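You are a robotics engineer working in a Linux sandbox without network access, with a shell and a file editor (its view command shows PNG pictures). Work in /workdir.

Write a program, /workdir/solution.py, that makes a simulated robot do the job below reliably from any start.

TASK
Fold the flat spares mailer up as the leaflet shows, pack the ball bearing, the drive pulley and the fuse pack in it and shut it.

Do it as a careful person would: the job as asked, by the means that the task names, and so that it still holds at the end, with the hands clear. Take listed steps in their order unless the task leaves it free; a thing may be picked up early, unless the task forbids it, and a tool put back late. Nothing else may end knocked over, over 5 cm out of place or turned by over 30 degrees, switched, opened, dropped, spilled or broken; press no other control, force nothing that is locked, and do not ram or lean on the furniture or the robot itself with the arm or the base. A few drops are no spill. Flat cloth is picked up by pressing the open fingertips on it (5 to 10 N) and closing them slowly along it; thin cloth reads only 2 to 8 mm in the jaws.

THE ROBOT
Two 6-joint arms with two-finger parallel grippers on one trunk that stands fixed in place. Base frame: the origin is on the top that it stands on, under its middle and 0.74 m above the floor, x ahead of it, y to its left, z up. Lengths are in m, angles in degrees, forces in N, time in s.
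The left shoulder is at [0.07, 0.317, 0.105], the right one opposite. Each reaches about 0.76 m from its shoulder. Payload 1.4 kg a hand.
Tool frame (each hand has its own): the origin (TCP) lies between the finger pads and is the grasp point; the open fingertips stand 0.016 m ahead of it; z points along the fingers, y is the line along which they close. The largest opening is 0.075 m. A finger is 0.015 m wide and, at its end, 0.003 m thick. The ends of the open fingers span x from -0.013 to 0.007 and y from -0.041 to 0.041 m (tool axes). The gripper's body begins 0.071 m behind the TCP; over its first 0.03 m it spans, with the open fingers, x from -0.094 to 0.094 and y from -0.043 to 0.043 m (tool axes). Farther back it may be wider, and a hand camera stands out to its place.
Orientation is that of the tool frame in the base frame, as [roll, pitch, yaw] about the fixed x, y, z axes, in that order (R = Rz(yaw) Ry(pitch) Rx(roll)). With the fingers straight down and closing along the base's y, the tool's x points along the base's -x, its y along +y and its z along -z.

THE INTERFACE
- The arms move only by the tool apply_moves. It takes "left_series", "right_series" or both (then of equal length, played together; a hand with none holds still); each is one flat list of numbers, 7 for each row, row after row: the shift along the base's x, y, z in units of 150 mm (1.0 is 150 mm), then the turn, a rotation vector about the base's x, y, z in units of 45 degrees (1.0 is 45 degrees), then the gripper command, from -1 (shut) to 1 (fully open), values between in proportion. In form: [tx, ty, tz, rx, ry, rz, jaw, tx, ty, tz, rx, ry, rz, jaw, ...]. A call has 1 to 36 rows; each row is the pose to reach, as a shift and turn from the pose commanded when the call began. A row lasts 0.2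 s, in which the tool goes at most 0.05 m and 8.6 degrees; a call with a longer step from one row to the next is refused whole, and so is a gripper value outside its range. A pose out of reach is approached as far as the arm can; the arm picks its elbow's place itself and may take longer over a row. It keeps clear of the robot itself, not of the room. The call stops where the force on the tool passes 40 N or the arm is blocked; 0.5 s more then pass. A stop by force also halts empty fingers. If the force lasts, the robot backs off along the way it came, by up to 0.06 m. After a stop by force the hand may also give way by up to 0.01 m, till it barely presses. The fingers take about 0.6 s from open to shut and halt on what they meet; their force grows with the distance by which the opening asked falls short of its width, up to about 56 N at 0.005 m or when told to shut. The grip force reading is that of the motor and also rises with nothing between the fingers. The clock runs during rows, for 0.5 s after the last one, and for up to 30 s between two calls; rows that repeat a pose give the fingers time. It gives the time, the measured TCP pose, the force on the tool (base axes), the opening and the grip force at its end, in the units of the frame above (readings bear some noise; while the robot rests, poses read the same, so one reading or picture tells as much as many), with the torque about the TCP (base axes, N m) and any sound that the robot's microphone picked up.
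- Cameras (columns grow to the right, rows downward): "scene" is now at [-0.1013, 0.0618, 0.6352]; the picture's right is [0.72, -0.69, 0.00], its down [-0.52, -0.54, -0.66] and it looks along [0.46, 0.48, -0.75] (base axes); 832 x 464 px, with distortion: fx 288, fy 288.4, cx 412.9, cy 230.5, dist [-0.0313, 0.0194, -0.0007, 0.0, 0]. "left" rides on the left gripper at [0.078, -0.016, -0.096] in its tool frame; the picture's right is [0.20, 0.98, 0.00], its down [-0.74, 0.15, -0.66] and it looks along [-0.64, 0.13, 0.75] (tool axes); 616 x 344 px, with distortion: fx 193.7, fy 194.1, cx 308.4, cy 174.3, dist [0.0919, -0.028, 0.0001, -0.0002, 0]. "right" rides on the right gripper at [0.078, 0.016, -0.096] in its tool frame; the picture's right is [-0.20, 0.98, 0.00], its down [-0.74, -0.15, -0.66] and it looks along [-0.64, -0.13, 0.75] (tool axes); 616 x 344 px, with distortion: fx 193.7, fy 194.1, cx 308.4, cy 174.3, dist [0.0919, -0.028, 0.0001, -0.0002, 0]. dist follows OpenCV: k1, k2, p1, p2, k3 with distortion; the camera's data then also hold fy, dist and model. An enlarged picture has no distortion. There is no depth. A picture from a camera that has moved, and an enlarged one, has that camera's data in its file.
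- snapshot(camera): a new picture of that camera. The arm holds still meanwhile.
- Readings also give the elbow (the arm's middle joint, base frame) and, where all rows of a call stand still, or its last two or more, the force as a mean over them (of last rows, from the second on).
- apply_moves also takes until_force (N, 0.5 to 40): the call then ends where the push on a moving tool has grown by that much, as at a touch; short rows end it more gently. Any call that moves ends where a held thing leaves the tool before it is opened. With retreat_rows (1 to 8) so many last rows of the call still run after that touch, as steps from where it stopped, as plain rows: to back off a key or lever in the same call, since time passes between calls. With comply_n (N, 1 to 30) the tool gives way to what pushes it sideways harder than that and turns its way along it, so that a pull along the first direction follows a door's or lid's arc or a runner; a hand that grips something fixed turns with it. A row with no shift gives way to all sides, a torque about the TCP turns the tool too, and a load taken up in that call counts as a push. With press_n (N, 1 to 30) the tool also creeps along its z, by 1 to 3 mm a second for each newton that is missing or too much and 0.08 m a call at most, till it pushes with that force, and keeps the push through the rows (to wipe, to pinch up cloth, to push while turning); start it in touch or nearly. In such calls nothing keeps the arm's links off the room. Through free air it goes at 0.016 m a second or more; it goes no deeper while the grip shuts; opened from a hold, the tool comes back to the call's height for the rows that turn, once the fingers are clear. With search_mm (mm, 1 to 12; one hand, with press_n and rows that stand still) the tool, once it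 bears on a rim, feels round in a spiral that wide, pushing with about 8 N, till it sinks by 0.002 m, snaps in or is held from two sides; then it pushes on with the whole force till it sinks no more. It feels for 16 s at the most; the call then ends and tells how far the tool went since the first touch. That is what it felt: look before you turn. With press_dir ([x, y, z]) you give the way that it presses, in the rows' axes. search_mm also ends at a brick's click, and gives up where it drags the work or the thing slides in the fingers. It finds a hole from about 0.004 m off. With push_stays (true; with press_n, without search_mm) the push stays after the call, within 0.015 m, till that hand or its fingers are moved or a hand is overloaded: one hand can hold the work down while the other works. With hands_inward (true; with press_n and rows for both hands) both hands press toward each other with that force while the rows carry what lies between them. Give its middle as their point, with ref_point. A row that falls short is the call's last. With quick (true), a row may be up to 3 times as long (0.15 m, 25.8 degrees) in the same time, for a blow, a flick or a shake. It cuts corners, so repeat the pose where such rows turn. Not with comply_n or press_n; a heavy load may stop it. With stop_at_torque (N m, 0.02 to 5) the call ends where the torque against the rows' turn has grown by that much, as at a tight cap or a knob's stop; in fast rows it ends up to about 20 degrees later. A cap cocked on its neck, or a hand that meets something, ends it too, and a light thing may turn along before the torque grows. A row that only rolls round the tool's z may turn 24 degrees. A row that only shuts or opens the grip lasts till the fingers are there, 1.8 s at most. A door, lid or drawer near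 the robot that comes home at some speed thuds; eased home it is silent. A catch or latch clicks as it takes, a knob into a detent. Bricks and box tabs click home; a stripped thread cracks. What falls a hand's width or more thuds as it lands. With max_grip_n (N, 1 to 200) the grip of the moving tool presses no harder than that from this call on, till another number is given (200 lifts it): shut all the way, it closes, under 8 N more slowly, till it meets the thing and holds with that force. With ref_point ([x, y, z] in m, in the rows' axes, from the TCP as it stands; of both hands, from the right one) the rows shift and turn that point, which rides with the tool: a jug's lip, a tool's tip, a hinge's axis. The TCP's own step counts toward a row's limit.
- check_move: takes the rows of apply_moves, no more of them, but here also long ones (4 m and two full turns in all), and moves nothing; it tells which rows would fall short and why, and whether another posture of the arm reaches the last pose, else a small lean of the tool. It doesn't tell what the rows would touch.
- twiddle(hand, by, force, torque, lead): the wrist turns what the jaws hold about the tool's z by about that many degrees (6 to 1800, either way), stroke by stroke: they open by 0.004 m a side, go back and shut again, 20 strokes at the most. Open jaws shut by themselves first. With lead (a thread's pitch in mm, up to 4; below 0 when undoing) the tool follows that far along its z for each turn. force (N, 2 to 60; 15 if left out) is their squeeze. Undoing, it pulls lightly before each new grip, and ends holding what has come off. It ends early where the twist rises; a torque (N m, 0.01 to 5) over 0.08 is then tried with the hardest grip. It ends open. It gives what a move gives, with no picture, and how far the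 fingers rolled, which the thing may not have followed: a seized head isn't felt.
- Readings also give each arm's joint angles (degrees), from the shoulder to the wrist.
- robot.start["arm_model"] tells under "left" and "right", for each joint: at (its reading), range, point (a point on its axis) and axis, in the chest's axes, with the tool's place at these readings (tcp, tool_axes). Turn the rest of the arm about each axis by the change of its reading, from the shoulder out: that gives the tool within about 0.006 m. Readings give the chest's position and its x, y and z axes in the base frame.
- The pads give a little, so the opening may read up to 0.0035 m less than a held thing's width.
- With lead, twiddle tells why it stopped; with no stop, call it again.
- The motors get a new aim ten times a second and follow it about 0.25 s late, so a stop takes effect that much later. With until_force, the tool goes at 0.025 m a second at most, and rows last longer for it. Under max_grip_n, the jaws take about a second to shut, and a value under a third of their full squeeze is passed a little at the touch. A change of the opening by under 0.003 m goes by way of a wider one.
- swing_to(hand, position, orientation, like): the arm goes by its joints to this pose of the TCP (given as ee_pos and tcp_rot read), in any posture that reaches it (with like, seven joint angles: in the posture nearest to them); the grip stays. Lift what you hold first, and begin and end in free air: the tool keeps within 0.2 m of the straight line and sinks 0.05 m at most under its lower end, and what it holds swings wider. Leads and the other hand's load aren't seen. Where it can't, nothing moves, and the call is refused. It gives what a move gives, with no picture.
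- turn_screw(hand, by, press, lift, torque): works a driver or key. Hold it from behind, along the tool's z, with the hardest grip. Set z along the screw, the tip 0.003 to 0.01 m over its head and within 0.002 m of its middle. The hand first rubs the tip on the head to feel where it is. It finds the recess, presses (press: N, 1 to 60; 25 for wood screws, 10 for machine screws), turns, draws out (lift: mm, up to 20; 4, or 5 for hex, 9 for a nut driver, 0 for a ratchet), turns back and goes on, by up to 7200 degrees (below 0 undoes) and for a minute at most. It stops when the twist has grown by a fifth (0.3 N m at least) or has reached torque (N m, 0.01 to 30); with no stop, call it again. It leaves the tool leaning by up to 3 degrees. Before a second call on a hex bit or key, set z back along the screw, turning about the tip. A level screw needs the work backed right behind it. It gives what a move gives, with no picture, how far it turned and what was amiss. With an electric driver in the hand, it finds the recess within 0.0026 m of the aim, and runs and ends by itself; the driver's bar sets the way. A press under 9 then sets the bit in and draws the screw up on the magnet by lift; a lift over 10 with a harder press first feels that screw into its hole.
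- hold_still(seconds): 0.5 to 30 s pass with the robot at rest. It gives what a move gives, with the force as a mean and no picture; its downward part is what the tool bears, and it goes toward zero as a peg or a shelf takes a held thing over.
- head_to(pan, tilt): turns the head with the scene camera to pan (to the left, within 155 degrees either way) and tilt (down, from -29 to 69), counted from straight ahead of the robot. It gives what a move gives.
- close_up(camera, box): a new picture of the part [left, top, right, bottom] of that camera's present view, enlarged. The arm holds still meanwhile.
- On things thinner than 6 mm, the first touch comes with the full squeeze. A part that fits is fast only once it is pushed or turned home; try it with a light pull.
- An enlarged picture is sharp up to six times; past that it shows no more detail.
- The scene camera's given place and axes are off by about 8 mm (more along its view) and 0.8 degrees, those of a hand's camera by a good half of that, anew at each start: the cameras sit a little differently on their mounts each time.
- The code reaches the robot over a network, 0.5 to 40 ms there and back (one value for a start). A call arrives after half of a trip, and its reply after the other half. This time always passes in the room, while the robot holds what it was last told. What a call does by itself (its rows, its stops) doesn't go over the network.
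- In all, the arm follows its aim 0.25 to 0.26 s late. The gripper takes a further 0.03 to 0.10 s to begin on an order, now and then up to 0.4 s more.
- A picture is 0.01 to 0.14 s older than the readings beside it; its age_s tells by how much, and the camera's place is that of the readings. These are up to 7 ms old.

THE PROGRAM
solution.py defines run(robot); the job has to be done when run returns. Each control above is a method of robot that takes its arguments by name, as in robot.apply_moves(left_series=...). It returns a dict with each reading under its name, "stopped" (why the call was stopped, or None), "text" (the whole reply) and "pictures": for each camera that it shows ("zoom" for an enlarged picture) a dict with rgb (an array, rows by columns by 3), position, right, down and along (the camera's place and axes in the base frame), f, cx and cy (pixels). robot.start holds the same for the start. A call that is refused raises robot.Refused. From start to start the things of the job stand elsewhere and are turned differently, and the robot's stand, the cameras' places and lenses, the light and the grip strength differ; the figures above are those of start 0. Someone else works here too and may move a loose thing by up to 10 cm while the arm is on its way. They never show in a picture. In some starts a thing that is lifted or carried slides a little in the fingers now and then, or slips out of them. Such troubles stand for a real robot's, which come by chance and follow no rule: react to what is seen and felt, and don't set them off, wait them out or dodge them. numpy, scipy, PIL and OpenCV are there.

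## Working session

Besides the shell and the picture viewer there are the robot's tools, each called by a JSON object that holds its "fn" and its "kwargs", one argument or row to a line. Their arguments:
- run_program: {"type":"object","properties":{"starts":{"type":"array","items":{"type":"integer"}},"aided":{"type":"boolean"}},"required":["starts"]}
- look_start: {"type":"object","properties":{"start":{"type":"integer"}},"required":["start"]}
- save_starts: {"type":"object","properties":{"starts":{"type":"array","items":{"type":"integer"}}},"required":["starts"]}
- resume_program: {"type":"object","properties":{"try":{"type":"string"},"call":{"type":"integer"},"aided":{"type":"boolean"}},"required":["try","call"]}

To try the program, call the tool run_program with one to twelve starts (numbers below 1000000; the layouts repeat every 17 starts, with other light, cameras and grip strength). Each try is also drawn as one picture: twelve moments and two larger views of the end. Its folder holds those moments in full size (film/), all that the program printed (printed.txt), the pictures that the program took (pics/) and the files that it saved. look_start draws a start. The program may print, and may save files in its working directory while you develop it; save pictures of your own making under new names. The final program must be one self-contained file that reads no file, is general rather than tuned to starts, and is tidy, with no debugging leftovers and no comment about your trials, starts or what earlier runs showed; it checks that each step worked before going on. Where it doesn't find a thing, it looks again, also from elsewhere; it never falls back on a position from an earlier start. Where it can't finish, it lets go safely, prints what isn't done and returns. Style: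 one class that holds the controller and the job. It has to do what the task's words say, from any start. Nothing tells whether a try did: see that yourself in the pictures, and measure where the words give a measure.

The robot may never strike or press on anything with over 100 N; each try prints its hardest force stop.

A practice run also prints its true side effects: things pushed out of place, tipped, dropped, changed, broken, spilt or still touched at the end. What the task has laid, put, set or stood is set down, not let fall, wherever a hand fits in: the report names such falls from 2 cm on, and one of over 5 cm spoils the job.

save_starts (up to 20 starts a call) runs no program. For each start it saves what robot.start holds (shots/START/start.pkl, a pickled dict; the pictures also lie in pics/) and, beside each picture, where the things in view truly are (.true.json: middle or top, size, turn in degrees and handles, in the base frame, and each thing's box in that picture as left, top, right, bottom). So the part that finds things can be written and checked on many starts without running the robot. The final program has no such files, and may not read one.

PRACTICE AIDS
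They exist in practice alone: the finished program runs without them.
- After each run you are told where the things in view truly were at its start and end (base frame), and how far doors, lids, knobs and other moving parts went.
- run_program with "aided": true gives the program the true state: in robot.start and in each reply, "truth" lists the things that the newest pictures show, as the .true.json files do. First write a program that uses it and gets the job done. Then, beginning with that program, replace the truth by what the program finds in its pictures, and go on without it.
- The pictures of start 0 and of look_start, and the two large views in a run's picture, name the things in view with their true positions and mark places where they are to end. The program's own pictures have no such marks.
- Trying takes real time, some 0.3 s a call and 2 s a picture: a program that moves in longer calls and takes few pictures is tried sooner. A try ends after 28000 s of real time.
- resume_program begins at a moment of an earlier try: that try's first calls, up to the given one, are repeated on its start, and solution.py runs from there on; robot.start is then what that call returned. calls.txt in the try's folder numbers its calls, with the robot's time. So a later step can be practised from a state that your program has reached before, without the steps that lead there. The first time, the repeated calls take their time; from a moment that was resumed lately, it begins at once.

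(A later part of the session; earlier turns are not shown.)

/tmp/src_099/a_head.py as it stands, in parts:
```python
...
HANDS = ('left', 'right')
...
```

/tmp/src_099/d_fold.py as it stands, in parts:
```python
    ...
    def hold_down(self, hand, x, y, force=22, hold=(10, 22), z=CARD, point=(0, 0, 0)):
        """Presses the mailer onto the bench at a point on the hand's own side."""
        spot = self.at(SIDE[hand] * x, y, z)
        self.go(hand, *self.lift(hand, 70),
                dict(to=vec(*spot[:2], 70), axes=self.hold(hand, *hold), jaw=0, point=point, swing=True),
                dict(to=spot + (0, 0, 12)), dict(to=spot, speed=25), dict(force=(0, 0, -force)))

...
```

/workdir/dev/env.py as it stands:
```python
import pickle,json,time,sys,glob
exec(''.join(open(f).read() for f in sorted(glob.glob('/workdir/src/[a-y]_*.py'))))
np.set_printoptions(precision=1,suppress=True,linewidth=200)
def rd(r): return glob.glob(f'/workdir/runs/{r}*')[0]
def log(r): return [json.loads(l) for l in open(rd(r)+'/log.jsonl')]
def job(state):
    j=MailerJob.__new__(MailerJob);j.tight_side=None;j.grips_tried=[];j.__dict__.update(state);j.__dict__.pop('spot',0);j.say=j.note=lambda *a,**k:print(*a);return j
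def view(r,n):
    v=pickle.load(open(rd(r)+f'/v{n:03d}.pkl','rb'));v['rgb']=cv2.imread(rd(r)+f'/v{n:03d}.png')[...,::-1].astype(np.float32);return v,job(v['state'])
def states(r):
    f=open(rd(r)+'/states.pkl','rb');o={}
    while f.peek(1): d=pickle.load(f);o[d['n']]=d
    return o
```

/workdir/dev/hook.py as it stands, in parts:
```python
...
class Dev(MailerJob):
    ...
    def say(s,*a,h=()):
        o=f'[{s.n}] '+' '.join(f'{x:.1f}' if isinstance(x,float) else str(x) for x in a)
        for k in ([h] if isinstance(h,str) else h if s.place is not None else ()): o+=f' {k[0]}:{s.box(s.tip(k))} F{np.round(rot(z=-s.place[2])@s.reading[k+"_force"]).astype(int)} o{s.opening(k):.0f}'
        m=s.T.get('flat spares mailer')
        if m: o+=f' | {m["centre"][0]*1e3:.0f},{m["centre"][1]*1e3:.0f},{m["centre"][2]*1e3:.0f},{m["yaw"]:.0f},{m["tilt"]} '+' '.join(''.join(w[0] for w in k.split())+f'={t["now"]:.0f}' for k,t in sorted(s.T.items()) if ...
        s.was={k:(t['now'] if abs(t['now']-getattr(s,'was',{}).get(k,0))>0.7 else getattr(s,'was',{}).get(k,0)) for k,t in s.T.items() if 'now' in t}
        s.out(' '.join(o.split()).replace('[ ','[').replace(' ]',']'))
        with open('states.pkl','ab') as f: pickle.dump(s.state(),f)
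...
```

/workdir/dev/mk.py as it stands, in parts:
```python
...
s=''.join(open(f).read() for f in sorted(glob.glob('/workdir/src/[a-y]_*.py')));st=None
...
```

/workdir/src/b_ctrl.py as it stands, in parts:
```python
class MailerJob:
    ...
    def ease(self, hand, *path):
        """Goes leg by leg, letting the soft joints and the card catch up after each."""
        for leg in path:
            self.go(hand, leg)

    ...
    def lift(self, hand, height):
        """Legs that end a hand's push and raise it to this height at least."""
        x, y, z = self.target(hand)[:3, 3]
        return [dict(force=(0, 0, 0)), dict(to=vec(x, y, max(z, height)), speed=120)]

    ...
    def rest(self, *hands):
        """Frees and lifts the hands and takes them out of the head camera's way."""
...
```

```bash
cd /workdir; cat src/b_ctrl.py; cat dev/full.py; cat dev/mk.py; cat dev/hook.py
```

```text
class MailerJob:
    """The robot's controller and the job."""

    def __init__(self, robot):
        self.robot = robot
        self.reading = robot.start
        self.errors = {hand: np.zeros(len(ERROR_SPREAD)) for hand in HANDS}
        self.sightings = {hand: [] for hand in HANDS}
        self.fingertips = {hand: [] for hand in HANDS}
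        self.lag = {hand: JOINT_LAG.copy() for hand in HANDS}
        self.trim = {hand: np.zeros((2, 6)) for hand in HANDS}
        self.jaw = {hand: OPEN for hand in HANDS}
        self.point = {hand: np.zeros(3) for hand in HANDS}
        self.command, self.aim, self.way, self.force, self.mount = {}, {}, {}, {}, {}
        self.adopt_reading()
        self.head_error = np.zeros(6)
        self.overview = None
        self.carrying = None
        self.clicks, self.top_bent = 0, False
        self.place = self.tight_side = None
        self.parts = {}
        self.grips_tried = []
        self.bare = self.inland = self.clear = None
        self.angles = dict.fromkeys(CREASES, 0.0)

    # ------------------------------------------------------------ arms

    def call(self, control, **arguments):
        reply = getattr(self.robot, control)(**arguments)
        if 'left_ee_pos' in reply:
            self.reading = reply
        self.clicks += sum(line.count('click') for line in reply['text'].splitlines() if 'heard' in line)
        return reply

    def read_pose(self, hand):
        """Fingertip pose as the motors tell it."""
        axes = Rotation.from_euler('xyz', self.reading[hand + '_tcp_rot'], degrees=True).as_matrix()
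        return frame(1e3 * vec(*self.reading[hand + '_ee_pos']) + axes @ TCP_TO_TIP, axes)

    def joints(self, hand):
        return inverse(hand, self.read_pose(hand))

    def opening(self, hand):
        return 1e3 * self.reading[hand + '_opening']

    def play(self, hand):
        return np.tanh(5 * (self.command[hand] - self.joints(hand)))

    def adopt_reading(self):
        """Takes the arms' present posture as their command, as the robot does at a stop."""
        for hand in HANDS:
            self.command[hand] = self.aim[hand] = self.joints(hand)
            self.way[hand], self.force[hand] = np.zeros(6), np.zeros(3)
        self.adrift = set(HANDS)

    def tip(self, hand):
        """Where the hand's working point is."""
        q = self.joints(hand) - LINK_FLEX * self.bend(hand)
        return apply(arm_pose(hand, q, self.errors[hand], self.play(hand)), self.point[hand])

    def bend(self, hand):
        return deflection(hand, self.aim[hand], self.force[hand], self.point[hand])

    def target(self, hand):
        """Pose that the hand's working point is meant to have."""
        return arm_pose(hand, self.aim[hand], self.errors[hand]) @ frame(self.point[hand])

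    def solve(self, hand, position, axes, point=(0, 0, 0)):
        """Joint readings at which a point of the tool truly has this pose."""
        errors = self.errors[hand]
        q = inverse(hand, np.linalg.inv(base_shift(hand, errors)) @ frame(position - axes @ point, axes))
        return q - errors[:6] - sag(hand, q - errors[:6])

    def room(self, hand, legs):
        """How near to a joint's end these legs take the arm."""
        return min(joint_margin(self.solve(hand, leg['to'], leg['axes'], leg.get('point', (0, 0, 0)))) for leg in legs)

    def leg(self, hand, to=None, axes=None, jaw=None, force=None, point=None, speed=60, swing=False, rows=1):
        """One leg of a path: the rows it needs, and its joints, jaw and force at a share of the way.

        `point` is the tool point that goes to `to` and pushes with `force`; it stays in use afterwards.
        A swing goes by the joints, without dipping, and eases in and out; other legs are straight.
        """
        if point is not None:
            self.point[hand] = vec(*point)
        start, q0, jaw0, force0 = self.target(hand), self.aim[hand], self.jaw[hand], self.force[hand]
        to = start[:3, 3] if to is None else to
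        axes = start[:3, :3] if axes is None else axes
        jaw = jaw0 if jaw is None else jaw
        force = force0 if force is None else vec(*force)
        shift, turn = to - start[:3, 3], rotvec(axes @ start[:3, :3].T)
        q1 = self.solve(hand, to, axes, self.point[hand])
        if joint_margin(q1) < min(-5, joint_margin(q0)) or q1[2] < 10:
            raise Failed(f'the {hand} hand cannot reach {np.round(to)}')
        need = [rows, abs(jaw - jaw0) / 25, norm((force - force0) * (1, 1, 0.4)) / 2.5]
        if swing:
            need += [1 + norm(shift) / 30, 1 + norm(turn) / 5.3, 1 + abs(q1 - q0).max() / 6]
        else:
            need += [norm(shift) / (0.2 * speed), norm(turn) / 6]

        def at(share):
            if swing:
                eased = share ** 2 * (3 - 2 * share)
                pose = arm_pose(hand, q0 + (q1 - q0) * eased, self.errors[hand]) @ frame(self.point[hand])
                dip = max(0, start[2, 3] + eased * shift[2] - pose[2, 3])
                for rise in np.linspace(dip, 0, 9):
                    q = self.solve(hand, pose[:3, 3] + (0, 0, rise), pose[:3, :3], self.point[hand])
                    if joint_margin(q) > 0:
                        break
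            else:
                q = self.solve(hand, start[:3, 3] + share * shift, rot(*share * turn) @ start[:3, :3],
                               self.point[hand])
            return q, jaw0 + share * (jaw - jaw0), force0 + share * (force - force0)

        return int(np.ceil(max(need))), at

    def lead(self, hand):
        """Joint command that brings the soft, rubbing joints to their aim with the wanted push."""
        way, (below, above) = self.way[hand], self.lag[hand] + self.trim[hand]
        friction = (above + below) / 2 + way * ((above - below) / 2 + JOINT_PLAY)
        return self.aim[hand] + friction + (1 + LINK_FLEX) * self.bend(hand)

    def move(self, **paths):
        """Moves the hands along their paths (a leg, or a list of legs), leg by leg together."""
        paths = {hand: [path] if isinstance(path, dict) else path for hand, path in paths.items()}
        rows = {hand: [] for hand in paths}
        before = [dict(state) for state in (self.aim, self.jaw, self.force, self.way)]
        for legs in zip_longest(*paths.values(), fillvalue={}):
            try:
                plans = {hand: self.leg(hand, **leg) for hand, leg in zip(paths, legs)}
            except Failed:
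                self.aim, self.jaw, self.force, self.way = before
                raise
            count = max(need for need, _ in plans.values())
            for hand, (_, at) in plans.items():
                for i in range(count):
                    q, self.jaw[hand], self.force[hand] = at((i + 1) / count)
                    self.way[hand] = (self.way[hand] + (q - self.aim[hand]) / 0.12).clip(-1, 1)
                    self.trim[hand] *= np.exp(-abs(q - self.aim[hand]).max() / 12)
                    self.aim[hand] = q
                    rows[hand].append((self.lead(hand), self.jaw[hand]))
        self.send(rows)

    def go(self, hand, *path, **leg):
        self.move(**{hand: list(path) or leg})

    def ease(self, hand, *path):
        """Goes leg by leg, letting the soft joints and the card catch up after each."""
        for leg in path:
            self.go(hand, leg)

    def series(self, hand, rows):
        """Rows of joint commands and jaw openings, as the robot takes them."""
        origin, numbers = tcp_pose(hand, self.command[hand]), []
        for q, jaw in rows:
            pose = tcp_pose(hand, q)
            numbers += [*(pose - origin)[:3, 3] / 150, *rotvec(pose[:3, :3] @ origin[:3, :3].T) / 45,
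                        np.clip(2 * jaw / OPEN - 1, -1, 1)]
        return [float(number) for number in numbers]

    def passable(self, hand, legs, jaw, margin=14):
        """Whether the arm can swing through these poses and keep a margin to the mast and to the arms' feet."""
        foot = min(ARM_BASE.values(), key=lambda base: norm(base - legs[-1]['to']))
        for body in [foot, MAST[0]] if margin else [foot]:
            stops = [self.command[hand]]
            stops += [self.solve(hand, leg['to'] + margin * unit((body - leg['to']) * (1, 1, 0)), leg['axes'],
                                 leg.get('point', (0, 0, 0))) for leg in legs]
            rows = [(q, jaw) for a, b in zip(stops, stops[1:]) for q in np.linspace(a, b, 36 // len(legs))[1:]]
            if 'fall short' in self.call('check_move', **{hand + '_series': self.series(hand, rows)})['text']:
                return False
        return True

    def berth(self, hand, start, end):
        """How far from what stands on the bench the hand keeps on its swing between two poses."""
        stops = [self.solve(hand, leg['to'], leg['axes']) for leg in (start, end)]
        return on_map(self.clear, np.vstack([apply(arm_pose(hand, q, self.errors[hand]), HAND_BULK)
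                                             for q in np.linspace(*stops, 7)[1:]]))

    def send(self, rows):
        """Plays rows of joint commands and jaw openings, splitting those that are too long."""
        fine, last = [], {hand: self.command[hand] for hand in rows}
        for row in zip(*rows.values()):
            steps = [between(tcp_pose(hand, last[hand]), tcp_pose(hand, q)) for hand, (q, _) in zip(rows, row)]
            parts = 1 + int(max(max(norm(step[:3]) / 48, norm(step[3:]) / 8.3) for step in steps))
            fine += [{hand: (last[hand] + (q - last[hand]) * (i + 1) / parts, jaw)
                      for hand, (q, jaw) in zip(rows, row)} for i in range(parts)]
            last = {hand: q for hand, (q, _) in zip(rows, row)}
        while fine:
            batch = fine[:36]
            reply = self.call('apply_moves', **{hand + '_series': self.series(hand, [row[hand] for row in batch])
                                                for hand in batch[0]})
            self.command.update({hand: q for hand, (q, _) in batch[-1].items()})
            gave_way = re.search(r'row (\d+).*held thing left', reply['stopped'] or '')
            if gave_way and not self.carrying:
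                return self.take_up(fine[int(gave_way[1]) - 1:])
            if reply['stopped'] or 'out of reach' in reply['text']:
                self.adopt_reading()
                raise Failed(reply['stopped'] or 'a hand fell short of its path')
            fine = fine[36:]

    def take_up(self, left_over):
        """Card that yields between the fingers ends a call too; this plays the rest of its rows."""
        rows = {}
        for hand in HANDS:
            standing, opening = (self.command[hand], self.jaw[hand]), self.opening(hand)
            # A small change of the opening would go by way of a wide one, and let the card spring out.
            rows[hand] = [(q, opening if jaw and abs(jaw - opening) < 3.2 else jaw)
                          for q, jaw in (row.get(hand, standing) for row in left_over)]
        self.command, self.adrift = {hand: self.joints(hand) for hand in HANDS}, set(HANDS)
        self.send(rows)

    def settle(self, *hands, within=0.8):
        """Trims hands in free air onto their aim, learning how far each joint lags."""
        for _ in range(3):
            rows = {}
            for hand in hands:
                q = self.joints(hand)
                miss = self.aim[hand] + JOINT_PLAY * self.way[hand] - q
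                for joint in np.nonzero(abs(self.way[hand]) == 1)[0]:
                    side = int(self.way[hand][joint] > 0)
                    self.lag[hand][side, joint] += 0.15 * np.clip(miss[joint], -0.5, 0.5)
                    self.trim[hand][side, joint] += 0.85 * np.clip(miss[joint], -0.5, 0.5)
                if norm(self.tip(hand) - self.target(hand)[:3, 3]) > within:
                    self.way[hand] = np.where(abs(miss) > 0.1, np.sign(miss), self.way[hand])
                    rows[hand] = [(self.lead(hand), self.jaw[hand])] * 2
            if not rows:
                return
            self.send(rows)

    def lift(self, hand, height):
        """Legs that end a hand's push and raise it to this height at least."""
        x, y, z = self.target(hand)[:3, 3]
        return [dict(force=(0, 0, 0)), dict(to=vec(x, y, max(z, height)), speed=120)]

    def home(self, hand):
        return dict(to=REST_SPOT[hand], axes=pointing(), swing=True)

    def swing_round(self, hand, **leg):
        """Swings to a pose, by way of the resting spot if the robot itself or anything else is in the direct way."""
        pose, home = self.target(hand), self.home(hand)
        direct = self.berth(hand, dict(to=pose[:3, 3], axes=pose[:3, :3]), leg) >= min(10, self.berth(hand, home, leg))
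        detour = [] if direct and self.passable(hand, [leg], self.opening(hand)) else [*self.lift(hand, 80), home]
        self.go(hand, *detour, dict(leg, swing=True))

    def resting(self, hand):
        return norm(between(self.target(hand), frame(REST_SPOT[hand], pointing()))) < 1

    def rest(self, *hands):
        """Frees and lifts the hands and takes them out of the head camera's way."""
        for hand in sorted(hands or HANDS, key=lambda hand: -self.target(hand)[2, 3]):
            if self.opening(hand) > self.jaw[hand] + 4:
                self.go(hand, jaw=min(OPEN, self.opening(hand) + 20), rows=3)
            if not self.resting(hand):
                self.go(hand, *self.lift(hand, 70), dict(self.home(hand), point=(0, 0, 0)))
            if hand in self.adrift:
                self.anchor(hand)

    def let_go(self):
        """Puts back what is carried, ends all pushes and grips, and takes the hands away as far as it can."""
        spare = suppress(Failed, self.robot.Refused)
        if self.carrying:
            hand, way_back = self.carrying
            with spare:
                if 25 < self.opening(hand) < 60:
                    self.go(hand, *self.lift(hand, 80), *way_back)
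            self.carrying = None
        for hand in HANDS:
            with spare:
                self.go(hand, dict(force=(0, 0, 0)), dict(jaw=OPEN if self.opening(hand) > 1 else 0, rows=5))
        for hand in HANDS:
            pose = self.target(hand)
            back = dict(to=apply(pose, (0, 0, -55)), axes=pose[:3, :3], point=self.point[hand])
            if not self.resting(hand) and self.room(hand, [back]) > 0:
                with spare:
                    self.go(hand, back)
        for hand in 2 * sorted(HANDS, key=lambda hand: -self.target(hand)[2, 3]):
            with spare:
                self.rest(hand)

    def anchor(self, hand):
        """Rows count from the robot's own command; an absolute move makes that known again."""
        tcp = forward(hand, self.command[hand]) @ frame(-TCP_TO_TIP)
        self.call('swing_to', hand=hand, position=(tcp[:3, 3] / 1e3).tolist(),
                  orientation=Rotation.from_matrix(tcp[:3, :3]).as_euler('xyz', degrees=True).tolist())
        self.adrift.discard(hand)

    # ------------------------------------------------------------ cameras

    def look(self, camera, box=None):
        """A new picture, with the camera's pose as well as it is known."""
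        if box is None:
            picture = self.call('snapshot', camera=camera)['pictures'][camera]
        else:
            picture = self.call('close_up', camera=camera, box=[int(edge) for edge in box])['pictures']['zoom']
        axes = Rotation.from_matrix(np.array([picture[key] for key in ('right', 'down', 'along')]).T)
        told = frame(1e3 * vec(*picture['position']), axes.as_matrix())
        if camera == 'scene':
            pose = told @ nudge(self.head_error)
        else:
            self.mount[camera] = np.linalg.inv(self.read_pose(camera)) @ told
            pose = self.camera_pose(camera, self.joints(camera), self.play(camera), self.errors[camera])
        return dict(rgb=np.asarray(picture['rgb'], np.float32), told=told, pose=pose,
                    focal=vec(picture['f'], picture.get('fy', picture['f'])),
                    centre=vec(picture['cx'], picture['cy']), dist=picture.get('dist', (0, 0)))

    def camera_pose(self, hand, q, play, errors):
        return arm_pose(hand, q, errors, play) @ self.mount[hand] @ nudge(errors[12:18])

    def turn_head(self, pan, tilt):
        self.call('head_to', pan=pan, tilt=tilt)
        self.overview = self.look('scene')

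    def look_at(self, points):
        """An enlarged picture of these points from the head."""
        pixels = project(self.overview, points)
        size = vec(*self.overview['rgb'].shape[1::-1])
        half = size / 2 * np.clip(((np.ptp(pixels, axis=0) + 24) / size).max(), 1 / 6, 0.99)
        middle = np.clip((pixels.min(0) + pixels.max(0)) / 2, half, size - 1 - half)
        return self.look('scene', [*(middle - half), *(middle + half)])

    def locate_blank(self):
        """Finds the flat blank from the head, and the head camera's error with it."""
        self.overview = self.look('scene')
        rough = search_blank(self.overview)
        view = self.look_at(apply(flat_frame(rough), OUTLINE))
        x, _, matches = fit_outline(
            view, lambda x: np.linalg.inv(flat_frame(rough + x[6:])) @ view['told'] @ nudge(x),
            vec(6, 6, 10, 0.6, 0.6, 0.6, 30, 30, 6), (24, 16, 10, 6, 4, 3))
        if matches < 100:
            return False
        self.head_error, self.place = x[:6], rough + x[6:]
        self.overview['pose'] = self.overview['told'] @ nudge(self.head_error)
        return True

    def sight_fingers(self, hand):
        """Finds the open fingertips in the hand's camera: they are what stays dark while the hand shifts."""
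        spot, views = self.target(hand)[:3, 3], []
        for shift in ((14, 0, 10), (0, 14 * SIDE[hand], 10), (0, 0, 0)):
            self.go(hand, to=spot + shift, jaw=OPEN, rows=4)
            views.append(self.look(hand))
        view = dict(views[0], rgb=np.max([view['rgb'] for view in views], 0))
        tips = find_fingertips(view, self.mount[hand], self.opening(hand))
        self.note('tips', hand, [p - project(view, c, self.mount[hand]) for c, p in tips])  # DEV

        def misfit(error):
            mount = self.mount[hand] @ nudge(error)
            return np.append([project(view, corner, mount) - pixel for corner, pixel in tips], error / ERROR_SPREAD[12:])

        if len(tips) == 2: self.note('tipcost', least_squares(misfit, np.zeros(6)).cost)  # DEV
        if len(tips) == 2 and least_squares(misfit, np.zeros(6)).cost < 14:
            self.fingertips[hand] = [(dict(view, rgb=None), *tip) for tip in tips]

    def sight_blank(self, hand, limit=np.inf):
        """Measures the hand camera's pose on the flat blank and, if that is plausible, refits the arm's errors."""
        if not self.fingertips[hand]:
            self.sight_fingers(hand)
        view = self.look(hand)
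        guess, spread = np.linalg.inv(flat_frame(self.place)) @ view['pose'], vec(20, 20, 20, 6, 6, 6)
        fits = [fit_outline(view, lambda x: guess @ nudge(x), spread, reaches)
                for reaches in ((36, 24, 16, 10, 6, 4, 3), (10, 6, 4, 3))]
        self.note('sight', hand, *[a for fit in fits for a in fit[::2]])  # DEV
        fits = [fit for fit in fits if fit[2] >= 80 and norm(fit[0] / spread) < 1.8]
        if not fits:
            return False
        x, covariance, _ = max(fits, key=lambda fit: fit[2])
        weight = np.linalg.cholesky(np.linalg.inv(covariance + np.diag(vec(0.7, 0.7, 0.7, 0.2, 0.2, 0.2) ** 2))).T
        self.sightings[hand].append((self.joints(hand), self.play(hand), view['pose'] @ nudge(x), weight))
        self.fit_arm(hand, limit)
        return True

    def fit_arm(self, hand, limit):
        """Fits the arm's errors to the sightings that agree within `limit` standard errors. Gives their number."""
        def misses(errors):
            return np.array([weight @ between(seen, self.camera_pose(hand, q, play, errors))
                             for q, play, seen, weight in sightings])

        def misfit(errors):
            mount = self.mount[hand] @ nudge(errors[12:])
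            tips = [1.5 * (project(view, corner, mount) - pixel) for view, corner, pixel in self.fingertips[hand]]
            return np.concatenate([*misses(errors), *tips, errors / ERROR_SPREAD])

        sightings = list(self.sightings[hand])
        while True:
            self.errors[hand] = least_squares(misfit, 0 * ERROR_SPREAD, loss='soft_l1', f_scale=2,
                                              x_scale=ERROR_SPREAD, max_nfev=25).x
            if len(sightings) < 2 or norm(misses(self.errors[hand])).max() < limit:
                return len(sightings)
            del sightings[norm(misses(self.errors[hand])).argmax()]


ONCE=False
def main(s):
    s.FROM=FIRST;s.work()
    if s.T: s.where()
import sys,glob,pickle,zlib,base64,os
# mk.py exp.py [run call]
s=''.join(open(f).read() for f in sorted(glob.glob('/workdir/src/[a-y]_*.py')));st=None
if len(sys.argv)>2:
    f=open(glob.glob(f'/workdir/runs/{sys.argv[2]}*')[0]+'/states.pkl','rb')
    while f.peek(1):
        d=pickle.load(f)
        if d['n']==int(sys.argv[3]): st=base64.b64encode(zlib.compress(pickle.dumps(d))).decode()
    assert st
open('/workdir/solution.py','w').write(s+open('/workdir/dev/hook.py').read()+open(sys.argv[1]).read()+f'\nFIRST={int(os.environ.get("FROM",0))}\nQUIET={bool(os.environ.get("Q"))}\nSTATE={st!r}\n')


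import pickle,json,base64,zlib,time,traceback
np.set_printoptions(precision=1,suppress=True,linewidth=200)
W=dict;ONCE=True;L,R_='left','right'
class Dev(MailerJob):
    def __init__(s,robot):
        s.n=0;s.T={};super().__init__(robot)
        if STATE:
            d=pickle.loads(zlib.decompress(base64.b64decode(STATE)));d.pop('spot',0);s.__dict__.update(d)
            if s.overview: s.overview['rgb']=np.zeros((464,832,3),np.float32)
        s.tr(robot.start)
    def tr(s,r):
        for t in r.get('truth') or []: s.T[t['name'].replace('flat spares mailer ','')]=t
        N=[t['name'][19:] for t in r.get('truth') or []]
        if 'lid' in N and 'back wall' not in N and 'back wall' in s.T:
            t=s.T['lid'];d=vec(*t['centre'])-t['pivot'];s.T['back wall']['now']=float(np.degrees(np.arctan2(d[2],d@np.cross((0,0,1),t['axis'])))%360-t['now'])
    def call(s,c,**k):
        r=super().call(c,**k);s.n+=1;s.tr(r)
        if c=='apply_moves':
            for l in r['text'].split('\n'):
                if not l.startswith(('clock','left_','right_','chest','head','left joints','right joints','stops so far')): s.out(f'  >>{s.n} '+l[:200])
        with open('log.jsonl','a') as f: f.write(json.dumps({'n':s.n,'c':c,'r':{k:v for k,v in r.items() if k not in('pictures','text','truth')},'T':s.T,**{k:{h:list(v) for h,v in getattr(s,k).items()} for k in('aim','command','way','force')}})+'\n')
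        return r
    def out(s,l):
        if not QUIET: print(l)
        with open('say.txt','a') as f: f.write(l+'\n')
    def note(s,*a):
        with open('say.txt','a') as f: f.write(f'  ({s.n}) '+' '.join(' '.join(f'{x:.1f}' if isinstance(x,float) else str(x) for x in a).split())+'\n')
    def look(s,camera,box=None):
        v=super().look(camera,box)
        cv2.imwrite(f'v{s.n:03d}.png',v['rgb'][...,::-1].astype(np.uint8))
        pickle.dump({**v,'rgb':None,'camera':camera,'state':s.state()},open(f'v{s.n:03d}.pkl','wb'));return v
    def state(s):
        d={k:v for k,v in s.__dict__.items() if k!='robot'};d['reading']={k:v for k,v in s.reading.items() if k not in('pictures','text','truth','arm_model')}
        if s.overview: d['overview']={**s.overview,'rgb':None}
        return d
    NAMES={'front':'front wall','top':'wall top','inner':'inner wall','back':'back wall','flap':'lid flap','left wing':'left lid wing','right wing':'right lid wing'}
    def tang(s): return {k:s.T[s.NAMES.get(k,k)]['now'] for k in CREASES}
    def traw(s):
        a=s.tang();P=np.array([apply(folding(k,a),(c[1],c[2],1.6)) for k,c in CREASES.items()]);Q=1e3*np.array([s.T[s.NAMES.get(k,k)]['pivot'] for k in CREASES])
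        i=[0,1,2,3,4,5,6,7];m=s.T['flat spares mailer']
        return least_squares(lambda x:(apply(flat_frame(x),P[i])-Q[i])[:,:2].ravel(),[m['centre'][0]*1e3,m['centre'][1]*1e3,m['yaw']],loss='cauchy').x
    def tie(s): s.link=flat_frame(s.place)@np.linalg.inv(flat_frame(s.traw()))
    def tplace(s):
        f=s.link@flat_frame(s.traw());return vec(f[0,3],f[1,3],heading(f[:,0]))
    def true(s): s.place=s.tplace();s.angles=s.tang()
    FROM=0;PANEL='base'
    def ease(s,h,*path):
        if not s.T: return super().ease(h,*path)
        o='';name=s.PANEL
        for l in path:
            try: s.go(h,l)
            except Failed: s.say(o);raise
            p=s.box(s.tip(h));F=rot(z=-s.place[2])@s.reading[h+"_force"];a=s.tang();q=apply(np.linalg.inv(flat_frame(s.tplace())@folding(name,a)),s.tip(h))
            o+=f'{q[0]:.0f},{q[1]:.1f},{q[2]:.1f} F{F[0]:.0f},{F[1]:.0f},{F[2]:.0f} '+'/'.join(f'{a[k]:.0f}' for k in (s.WATCH or [name]))+' ;'+str(s.n)+' '
        s.say(o)
    WATCH=()
    def again(s,w):
        s.say('AGAIN',w);print('again',s.n,w)
        if ONCE: raise Failed('once')
    def compare(s,ev,borne,place,angles,ranges):
        sh=lambda k:''.join(w[0] for w in k.split()) if ' ' in k else k
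        if not s.T: return s.out(f'  obs {place} {ev:.0f} {borne:.2f} '+' '.join(f'{sh(k)}{angles[k]:.0f}' for k in ranges))
        t=s.tang();s.out(' '.join((f'  obs{s.n} {place} err{place-s.tplace()} {ev:.0f} {borne:.2f} '+' '.join(f'{sh(k)}={t[k]:.0f}{angles[k]-t[k]:+.0f}' for k in ranges)).split()))
    def observe(s,*r): o=super().observe(*r);s.keep();return o
    def where(s):
        s.out('  parts '+' '.join(f"{k[0]}{apply(np.linalg.inv(flat_frame(s.traw())),1e3*vec(*s.T[k]['centre']))}t{s.T[k]['tilt']}" for k in PARTS if k in s.T))
    def drawmap(s,name='map.png',extra=None):
        im=plan_view(s.overview,MAP_GRID,0)*.7;im[s.bare]+=(0,50,0);im[s.clear<0]+=(120,0,0);im[abs(s.inland-4)<3]=255
        if extra is not None: im[extra]+=(0,0,90)
        im=im.clip(0,255).astype(np.uint8)
        for p in s.parts.values(): cv2.circle(im,tuple(map(int,to_map(p))),7,(255,255,0),1)
        cv2.imwrite(name,im.transpose(1,0,2)[::-1,::-1,::-1])
    def keep(s):
        with open('states.pkl','ab') as f: pickle.dump(s.state(),f)
    def track(s,h,miss,extra):
        I=lambda v:','.join(f'{x:.0f}' for x in rot(z=-s.place[2])@v)
        o=f'{s.n}: e{I(miss)} F{I(s.force[h])} '+('/'.join(f'{s.tang()[k]:.0f}' for k in s.WATCH) if s.T else '')
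        s.out(o) if s.WATCH else s.note(o)
    def box(s,p): return apply(np.linalg.inv(flat_frame(s.place)),p)
    def pic(s,m=150,y0=-150,y1=150,z=60): return s.look_at([s.at(x,y,zz) for x in(-m,m) for y in(y0,y1) for zz in(0,z)])
    def say(s,*a,h=()):
        o=f'[{s.n}] '+' '.join(f'{x:.1f}' if isinstance(x,float) else str(x) for x in a)
        for k in ([h] if isinstance(h,str) else h if s.place is not None else ()): o+=f' {k[0]}:{s.box(s.tip(k))} F{np.round(rot(z=-s.place[2])@s.reading[k+"_force"]).astype(int)} o{s.opening(k):.0f}'
        m=s.T.get('flat spares mailer')
        if m: o+=f' | {m["centre"][0]*1e3:.0f},{m["centre"][1]*1e3:.0f},{m["centre"][2]*1e3:.0f},{m["yaw"]:.0f},{m["tilt"]} '+' '.join(''.join(w[0] for w in k.split())+f'={t["now"]:.0f}' for k,t in sorted(s.T.items()) if 'now' in t and abs(t['now']-getattr(s,'was',{}).get(k,0))>0.7)
        s.was={k:(t['now'] if abs(t['now']-getattr(s,'was',{}).get(k,0))>0.7 else getattr(s,'was',{}).get(k,0)) for k,t in s.T.items() if 'now' in t}
        s.out(' '.join(o.split()).replace('[ ','[').replace(' ]',']'))
        with open('states.pkl','ab') as f: pickle.dump(s.state(),f)
def run(robot):
    s=Dev(robot)
    try: main(s)
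    except Failed as e: s.say('FAILED',str(e)[:150],h=HANDS if s.place is not None else ());print('FAILED',s.n,str(e)[:100])
    s.say('end t=',s.reading['clock'])
```

```bash
cd /workdir; grep -n "" runs/102_start1066/say.txt | awk -F: '$1>0' | grep -n -E "\[(26[0-9]|27[0-9]|28[0-9]|29[0-9]|30[0-9]|31[0-9])\]|>>(27|28|29|30|31)[0-9]" | cut -c1-260 | head -70; cat dev/latch.py; cat dev/ang.py
```

```text
90:90:[261] down l:[-90.9 -7.1 73.4] F[-1 0 -3] o25 r:[65.7 -146.8 3.6] F[1 1 3] o73 | 252,88,11,-74,4 bw=2 fw=3 iw=2 ls=92 wt=2
91:91:[263] pinched r:[61.6 -80.5 72.9] F[-2 6 3] o2 | 253,86,1,-74,0 bw=0 fw=79 iw=3 wt=4
92:92:[265] over r:[60.8 -98.7 46.5] F[2 -7 2] o2 | 253,86,1,-74,0 fw=34 iw=92 wt=10
93:93:[266] free r:[59. -95.3 101.1] F[-2 -2 -3] o25 | 253,86,1,-74,0 fw=42 iw=52 wt=1
96:96:[278] 46,-91.8,80.0 F3,-6,-4 57/2/57/94/87 ;272 46,-65.1,77.7 F3,-6,-3 76/4/66/94/87 ;273 46,-56.4,67.6 F2,-5,2 87/6/76/94/87 ;274 47,-56.0,52.2 F-1,-0,5 87/9/96/94/87 ;275 48,-59.0,36.2 F-2,1,8 85/10/122/89/89 ;276 56,-58.3,14.6 F-1,3,4 90/8/138/90/90 ;
97:97:[281] 56,-58.1,6.1 F-2,9,-3 91/21/137/90/90 ;279 56,-65.4,6.1 F-3,7,-3 91/56/124/90/90 ;280 56,-65.3,6.0 F-4,6,-3 91/56/123/90/90 ;281 | 253,84,2,-75,0 fw=91 iw=123 wt=56
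98:98:[281] squeezed r:[57.1 -67.5 6.] F[-4 6 -3] o8 | 253,84,2,-75,0
99:99:[283] 53,-65.8,7.4 F-1,1,-2 90/69/109/90/90 ;283 | 255,82,2,-76,0 iw=109 wt=69
100:100:[284] 53,-65.6,7.6 F-2,4,0 90/70/110/90/90 ;284 | 255,82,2,-76,0 iw=110
101:101:[285] 52,-65.3,7.8 F-3,4,-2 90/70/108/90/90 ;285 | 255,82,2,-76,0 iw=108
102:102:[286] 52,-66.4,7.9 F-1,4,0 90/70/110/90/90 ;286 | 255,82,2,-76,0 iw=110
103:103:[288] 51,-66.2,8.3 F-3,4,-2 90/70/109/90/90 ;288 | 255,82,2,-76,0 iw=109
104:104:[289] 52,-65.7,8.3 F-2,2,0 90/70/110/90/90 ;289 | 255,82,2,-76,0 iw=110
105:105:[290] 51,-65.8,8.8 F-2,2,-2 90/70/108/90/90 ;290 | 255,82,2,-76,0 fw=90 iw=108
106:106:[291] 51,-65.6,8.8 F-2,2,-0 90/70/110/90/90 ;291 | 255,82,2,-76,0 iw=110
107:107:[293] 51,-65.8,8.8 F-1,2,-2 90/70/109/90/90 ;293 | 255,82,2,-76,0 iw=109
108:108:[294] 50,-66.1,8.8 F-1,2,-1 90/70/110/90/90 ;294 | 255,82,2,-76,0 iw=110
109:109:[295] 50,-66.0,8.9 F-1,2,-1 90/72/107/90/90 ;295 | 255,82,2,-76,0 iw=107 wt=72
110:110:[296] 50,-66.0,8.8 F-2,2,-0 90/74/107/90/90 ;296 | 255,81,2,-76,0 wt=74
115:115:[302] FAILED the mailer is not to be made out | 328,-330,2,-155,0 fw=52 iw=77 lbe=93 rbe=92 rfe=88 wt=40
117:117:[304] end t= 764.9 | 328,-330,2,-155,0
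exec(open('/workdir/dev/env.py').read())
for d in sorted(glob.glob('/workdir/runs/*')):
    r=d.split('/')[-1]
    if r[:3]<sys.argv[1]: continue
    try: t=open(d+'/say.txt').read()
    except: continue
    L=None
    for m in re.finditer(r'\n\[(\d+)\] ((?:\S+,\S+,\S+ F\S+ -?\d+/-?\d+/-?\d+/-?\d+/-?\d+ ;\d+ ){7})\|',t):
        n=int(m[1]);L=L or {l['n']:l for l in log(r)};T=L[n-7]['T']
        if T['back wall']['now']>10: continue
        g=lambda k,T=T:f"{T[k]['now']:.0f}"
        P=re.findall(r'(\S+),(\S+),(\S+) F\S+ (\S+) ;',m[2]);rest=t[m.end():];e=re.search(r'AGAIN latch|OK 4|FAILED',rest)
        tr=re.search(r'TROUBLE roll_front (.{0,30})',rest[:e.end()]) if e else None
        print(r,n,'sides',g('left side'),g('right side'),'ears',g('left front ear'),g('right front ear'),'f',g('front wall'),g('wall top'),g('inner wall'),'x',' '.join(p[0] for p in P[2:]),'/'.join(P[-1][3].split('/')[:3]),e and e[0][:5],tr[1] if tr else '')
# ang.py run a b : true panel angles per call
exec(open('/workdir/dev/env.py').read())
for l in log(sys.argv[1]):
    if int(sys.argv[2])<=l['n']<=int(sys.argv[3]):
        T=l['T'];m=T['flat spares mailer']
        print(l['n'],(1e3*vec(*m['centre'])).round(),m['yaw'],m['tilt'],' '.join(''.join(w[0] for w in k.split())+f'={t["now"]:.0f}' for k,t in sorted(T.items()) if 'now' in t))
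```

```bash
cd /workdir; cat > dev/x.py <<'EOF'
ONCE=False
def main(s):
    s.WATCH=('front','top','inner','right front ear','right side')
    s.angles.update(front=90, top=85, inner=95)
    hand='right'
    s.hold_down('left',45,-63,21,hold=(0,15),z=54)
    for jaw in (12,0,14,0): s.ease(hand,dict(jaw=jaw,rows=5))
    s.say('clicks',s.clicks,h=HANDS)
    for jaw in (16,24,36): s.ease(hand,dict(jaw=jaw,rows=5))
    s.ease(hand,*s.lift(hand,70))
    s.hold_down(hand,55,-63,8,hold=(0,20),z=52)
    s.say('8',s.clicks,h=HANDS)
    s.ease(hand,dict(force=(0,0,-14)),dict(force=(0,0,-20)))
    s.say('20',s.clicks,h=HANDS)
    s.rest()
    s.say('rest')
EOF
python3 dev/mk.py dev/x.py 102_start1066 281
```

```text
(no output)
```

{"fn": "resume_program", "kwargs": {
  "try": "102_start1066",
  "call": 281,
  "aided": true
}}

```text
start 1066: the program ran to its end; ended at 696 s after 15 calls; force stops 0; side effects: none; picture: runs/103_start1066/film.png
truly, at the start (base frame, m): flat spares mailer middle [0.16, 0.082, 0.002], turned -65.0 degrees; ball bearing middle [0.043, -0.106, 0.009], turned -71.0 degrees; flat spares mailer inside top [0.162, 0.083, 0.003], turned -65.0 degrees; drive pulley middle [0.002, 0.481, 0.009], turned -38.0 degrees; fuse pack middle [0.145, -0.188, 0.009], turned -38.0 degrees; flat spares mailer lid flap middle [0.399, 0.196, 0.002], turned to 0.0 degrees (shut 90.0, open 0.0); leaflet middle [0.454, -0.246, 0.133], turned -88.0 degrees; flat spares mailer left lid wing middle [0.281, 0.256, 0.002], turned to 0.0 degrees (shut 90.0, open 0.0); flat spares mailer lid middle [0.324, 0.16, 0.002], turned to -0.0 degrees (shut 90.0, open 0.0); flat spares mailer left back ear middle [0.194, 0.226, 0.002], turned to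 0.0 degrees (shut 90.0, open 0.0); flat spares mailer right lid wing middle [0.371, 0.066, 0.002], turned to 0.0 degrees (shut 90.0, open 0.0); flat spares mailer back wall middle [0.244, 0.122, 0.002], turned to -0.0 degrees (shut 90.0, open 0.0); parts carton middle [0.487, 0.53, 0.032], turned -90.0 degrees; parts bin middle [0.475, 0.53, 0.038], turned -92.0 degrees; flat spares mailer right side middle [0.21, -0.022, 0.002], turned to 0.0 degrees (shut 90.0, open 0.0); flat spares mailer right back ear middle [0.293, 0.018, 0.002], turned to 0.0 degrees (shut 90.0, open 0.0)
truly, at the end (base frame, m): flat spares mailer middle [0.256, 0.082, 0.002], turned -76.0 degrees; ball bearing middle [0.222, -0.408, 0.009], turned 7.0 degrees; flat spares mailer inside top [0.258, 0.083, 0.003], turned -76.0 degrees; drive pulley middle [0.002, 0.481, 0.009], turned -38.0 degrees; fuse pack middle [0.145, -0.188, 0.009], turned -38.0 degrees; flat spares mailer left side middle [0.234, 0.17, 0.026], turned to 91.8 degrees (shut 90.0, open 0.0); flat spares mailer left back ear middle [0.302, 0.16, 0.025], turned to 93.4 degrees (shut 90.0, open 0.0); flat spares mailer left lid wing middle [0.408, 0.23, 0.002], turned to 0.3 degrees (shut 90.0, open 0.0); leaflet middle [0.471, -0.242, 0.133], turned -92.0 degrees; flat spares mailer back wall middle [0.347, 0.105, 0.002], turned to -0.0 degrees (shut 90.0, open 0.0); flat spares mailer inner wall middle [0.184, 0.063, 0.051], turned to 76.9 degrees (shut 90.0, open 0.0); flat spares mailer wall top middle [0.161, 0.058, 0.043], turned to 39.8 degrees (shut 90.0, open 0.0); flat spares mailer front wall middle [0.175, 0.061, 0.021], turned to 52.2 degrees (shut 90.0, open 0.0); flat spares mailer lid middle [0.432, 0.127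, 0.002], turned to -0.0 degrees (shut 90.0, open 0.0); flat spares mailer right back ear middle [0.335, 0.036, 0.025], turned to 92.5 degrees (shut 90.0, open 0.0); flat spares mailer right front ear middle [0.208, 0.006, 0.025], turned to 89.3 degrees (shut 90.0, open 0.0)
truly, parts that move: flat spares mailer lid flap turns from 90 (shut) to 0 (open) degrees: 0 at the start, 0 to 0 on the way, -0 at the end; flat spares mailer left lid wing turns from 90 (shut) to 0 (open) degrees: 0 at the start, 0 to 0.3 on the way, 0.3 at the end; flat spares mailer lid turns from 90 (shut) to 0 (open) degrees: -0 at the start, -0.2 to 0.2 on the way, -0 at the end; flat spares mailer left back ear turns from 90 (shut) to 0 (open) degrees: 0 at the start, -61.4 to 157.3 on the way, 93.4 at the end; flat spares mailer right lid wing turns from 90 (shut) to 0 (open) degrees: 0 at the start, 0 to 0.3 on the way, 0.3 at the end; flat spares mailer back wall turns from 90 (shut) to 0 (open) degrees: -0 at the start, -0.9 to 1.6 on the way, -0 at the end; flat spares mailer right side turns from 90 (shut) to 0 (open) degrees: 0 at the start, 0 to 157.9 on the way, 90.3 at the end; flat spares mailer right back ear turns from 90 (shut) to 0 (open) degrees: 0 at the start, -69 to 156.2 on the way, 92.5 at the end
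[283] 53,-65.8,7.4 F-1,3,-1 90/69/109/90/90 ;283 | 255,82,2,-76,0 iw=109 wt=69
[284] 53,-65.6,7.6 F-2,3,-0 90/70/110/90/90 ;284 | 255,82,2,-76,0 iw=110
[285] 52,-65.3,7.6 F-3,4,-1 90/70/108/90/90 ;285 | 255,82,2,-76,0 iw=108
[286] 52,-66.4,7.7 F-2,4,0 90/70/110/90/90 ;286 | 255,82,2,-76,0 iw=110
[286] clicks 0 l:[-43.8 -63.1 52.8] F[-1 0 23] o0 r:[54. -67.7 7.7] F[-2 4 0] o9 | 255,82,2,-76,0
[287] 51,-66.5,8.5 F-1,3,-0 90/70/109/90/90 ;287 | 255,82,2,-76,0 iw=109
[288] 51,-66.2,8.5 F-1,2,-1 90/70/109/90/90 ;288 | 255,82,2,-76,0 fw=90
[289] 51,-66.2,8.7 F-1,2,-2 90/70/109/90/90 ;289 | 255,82,2,-76,0
[291] 51,-66.4,8.6 F-1,3,-0 90/70/109/90/90 ;290 43,-57.8,71.6 F-1,-0,-2 90/70/109/90/90 ;291 | 255,82,2,-76,0
[292] 8 0 l:[-43.9 -63.3 52.8] F[0 1 22] o0 r:[57.5 -61.4 53.6] F[0 -1 13] o0 | 255,82,2,-76,0 iw=108
[294] 54,-59.8,53.9 F-0,-1,18 90/70/108/90/90 ;293 54,-59.6,51.8 F2,-4,24 90/70/108/90/90 ;294 | 255,82,2,-76,0 wt=70
[294] 20 0 l:[-43.9 -63.3 52.7] F[0 0 22] o0 r:[56.5 -61.1 51.8] F[2 -4 24] o0 | 255,82,2,-76,0
[296] rest | 256,82,2,-76,0 fw=52 iw=77 wt=40
[296] end t= 696.4 | 256,82,2,-76,0
```

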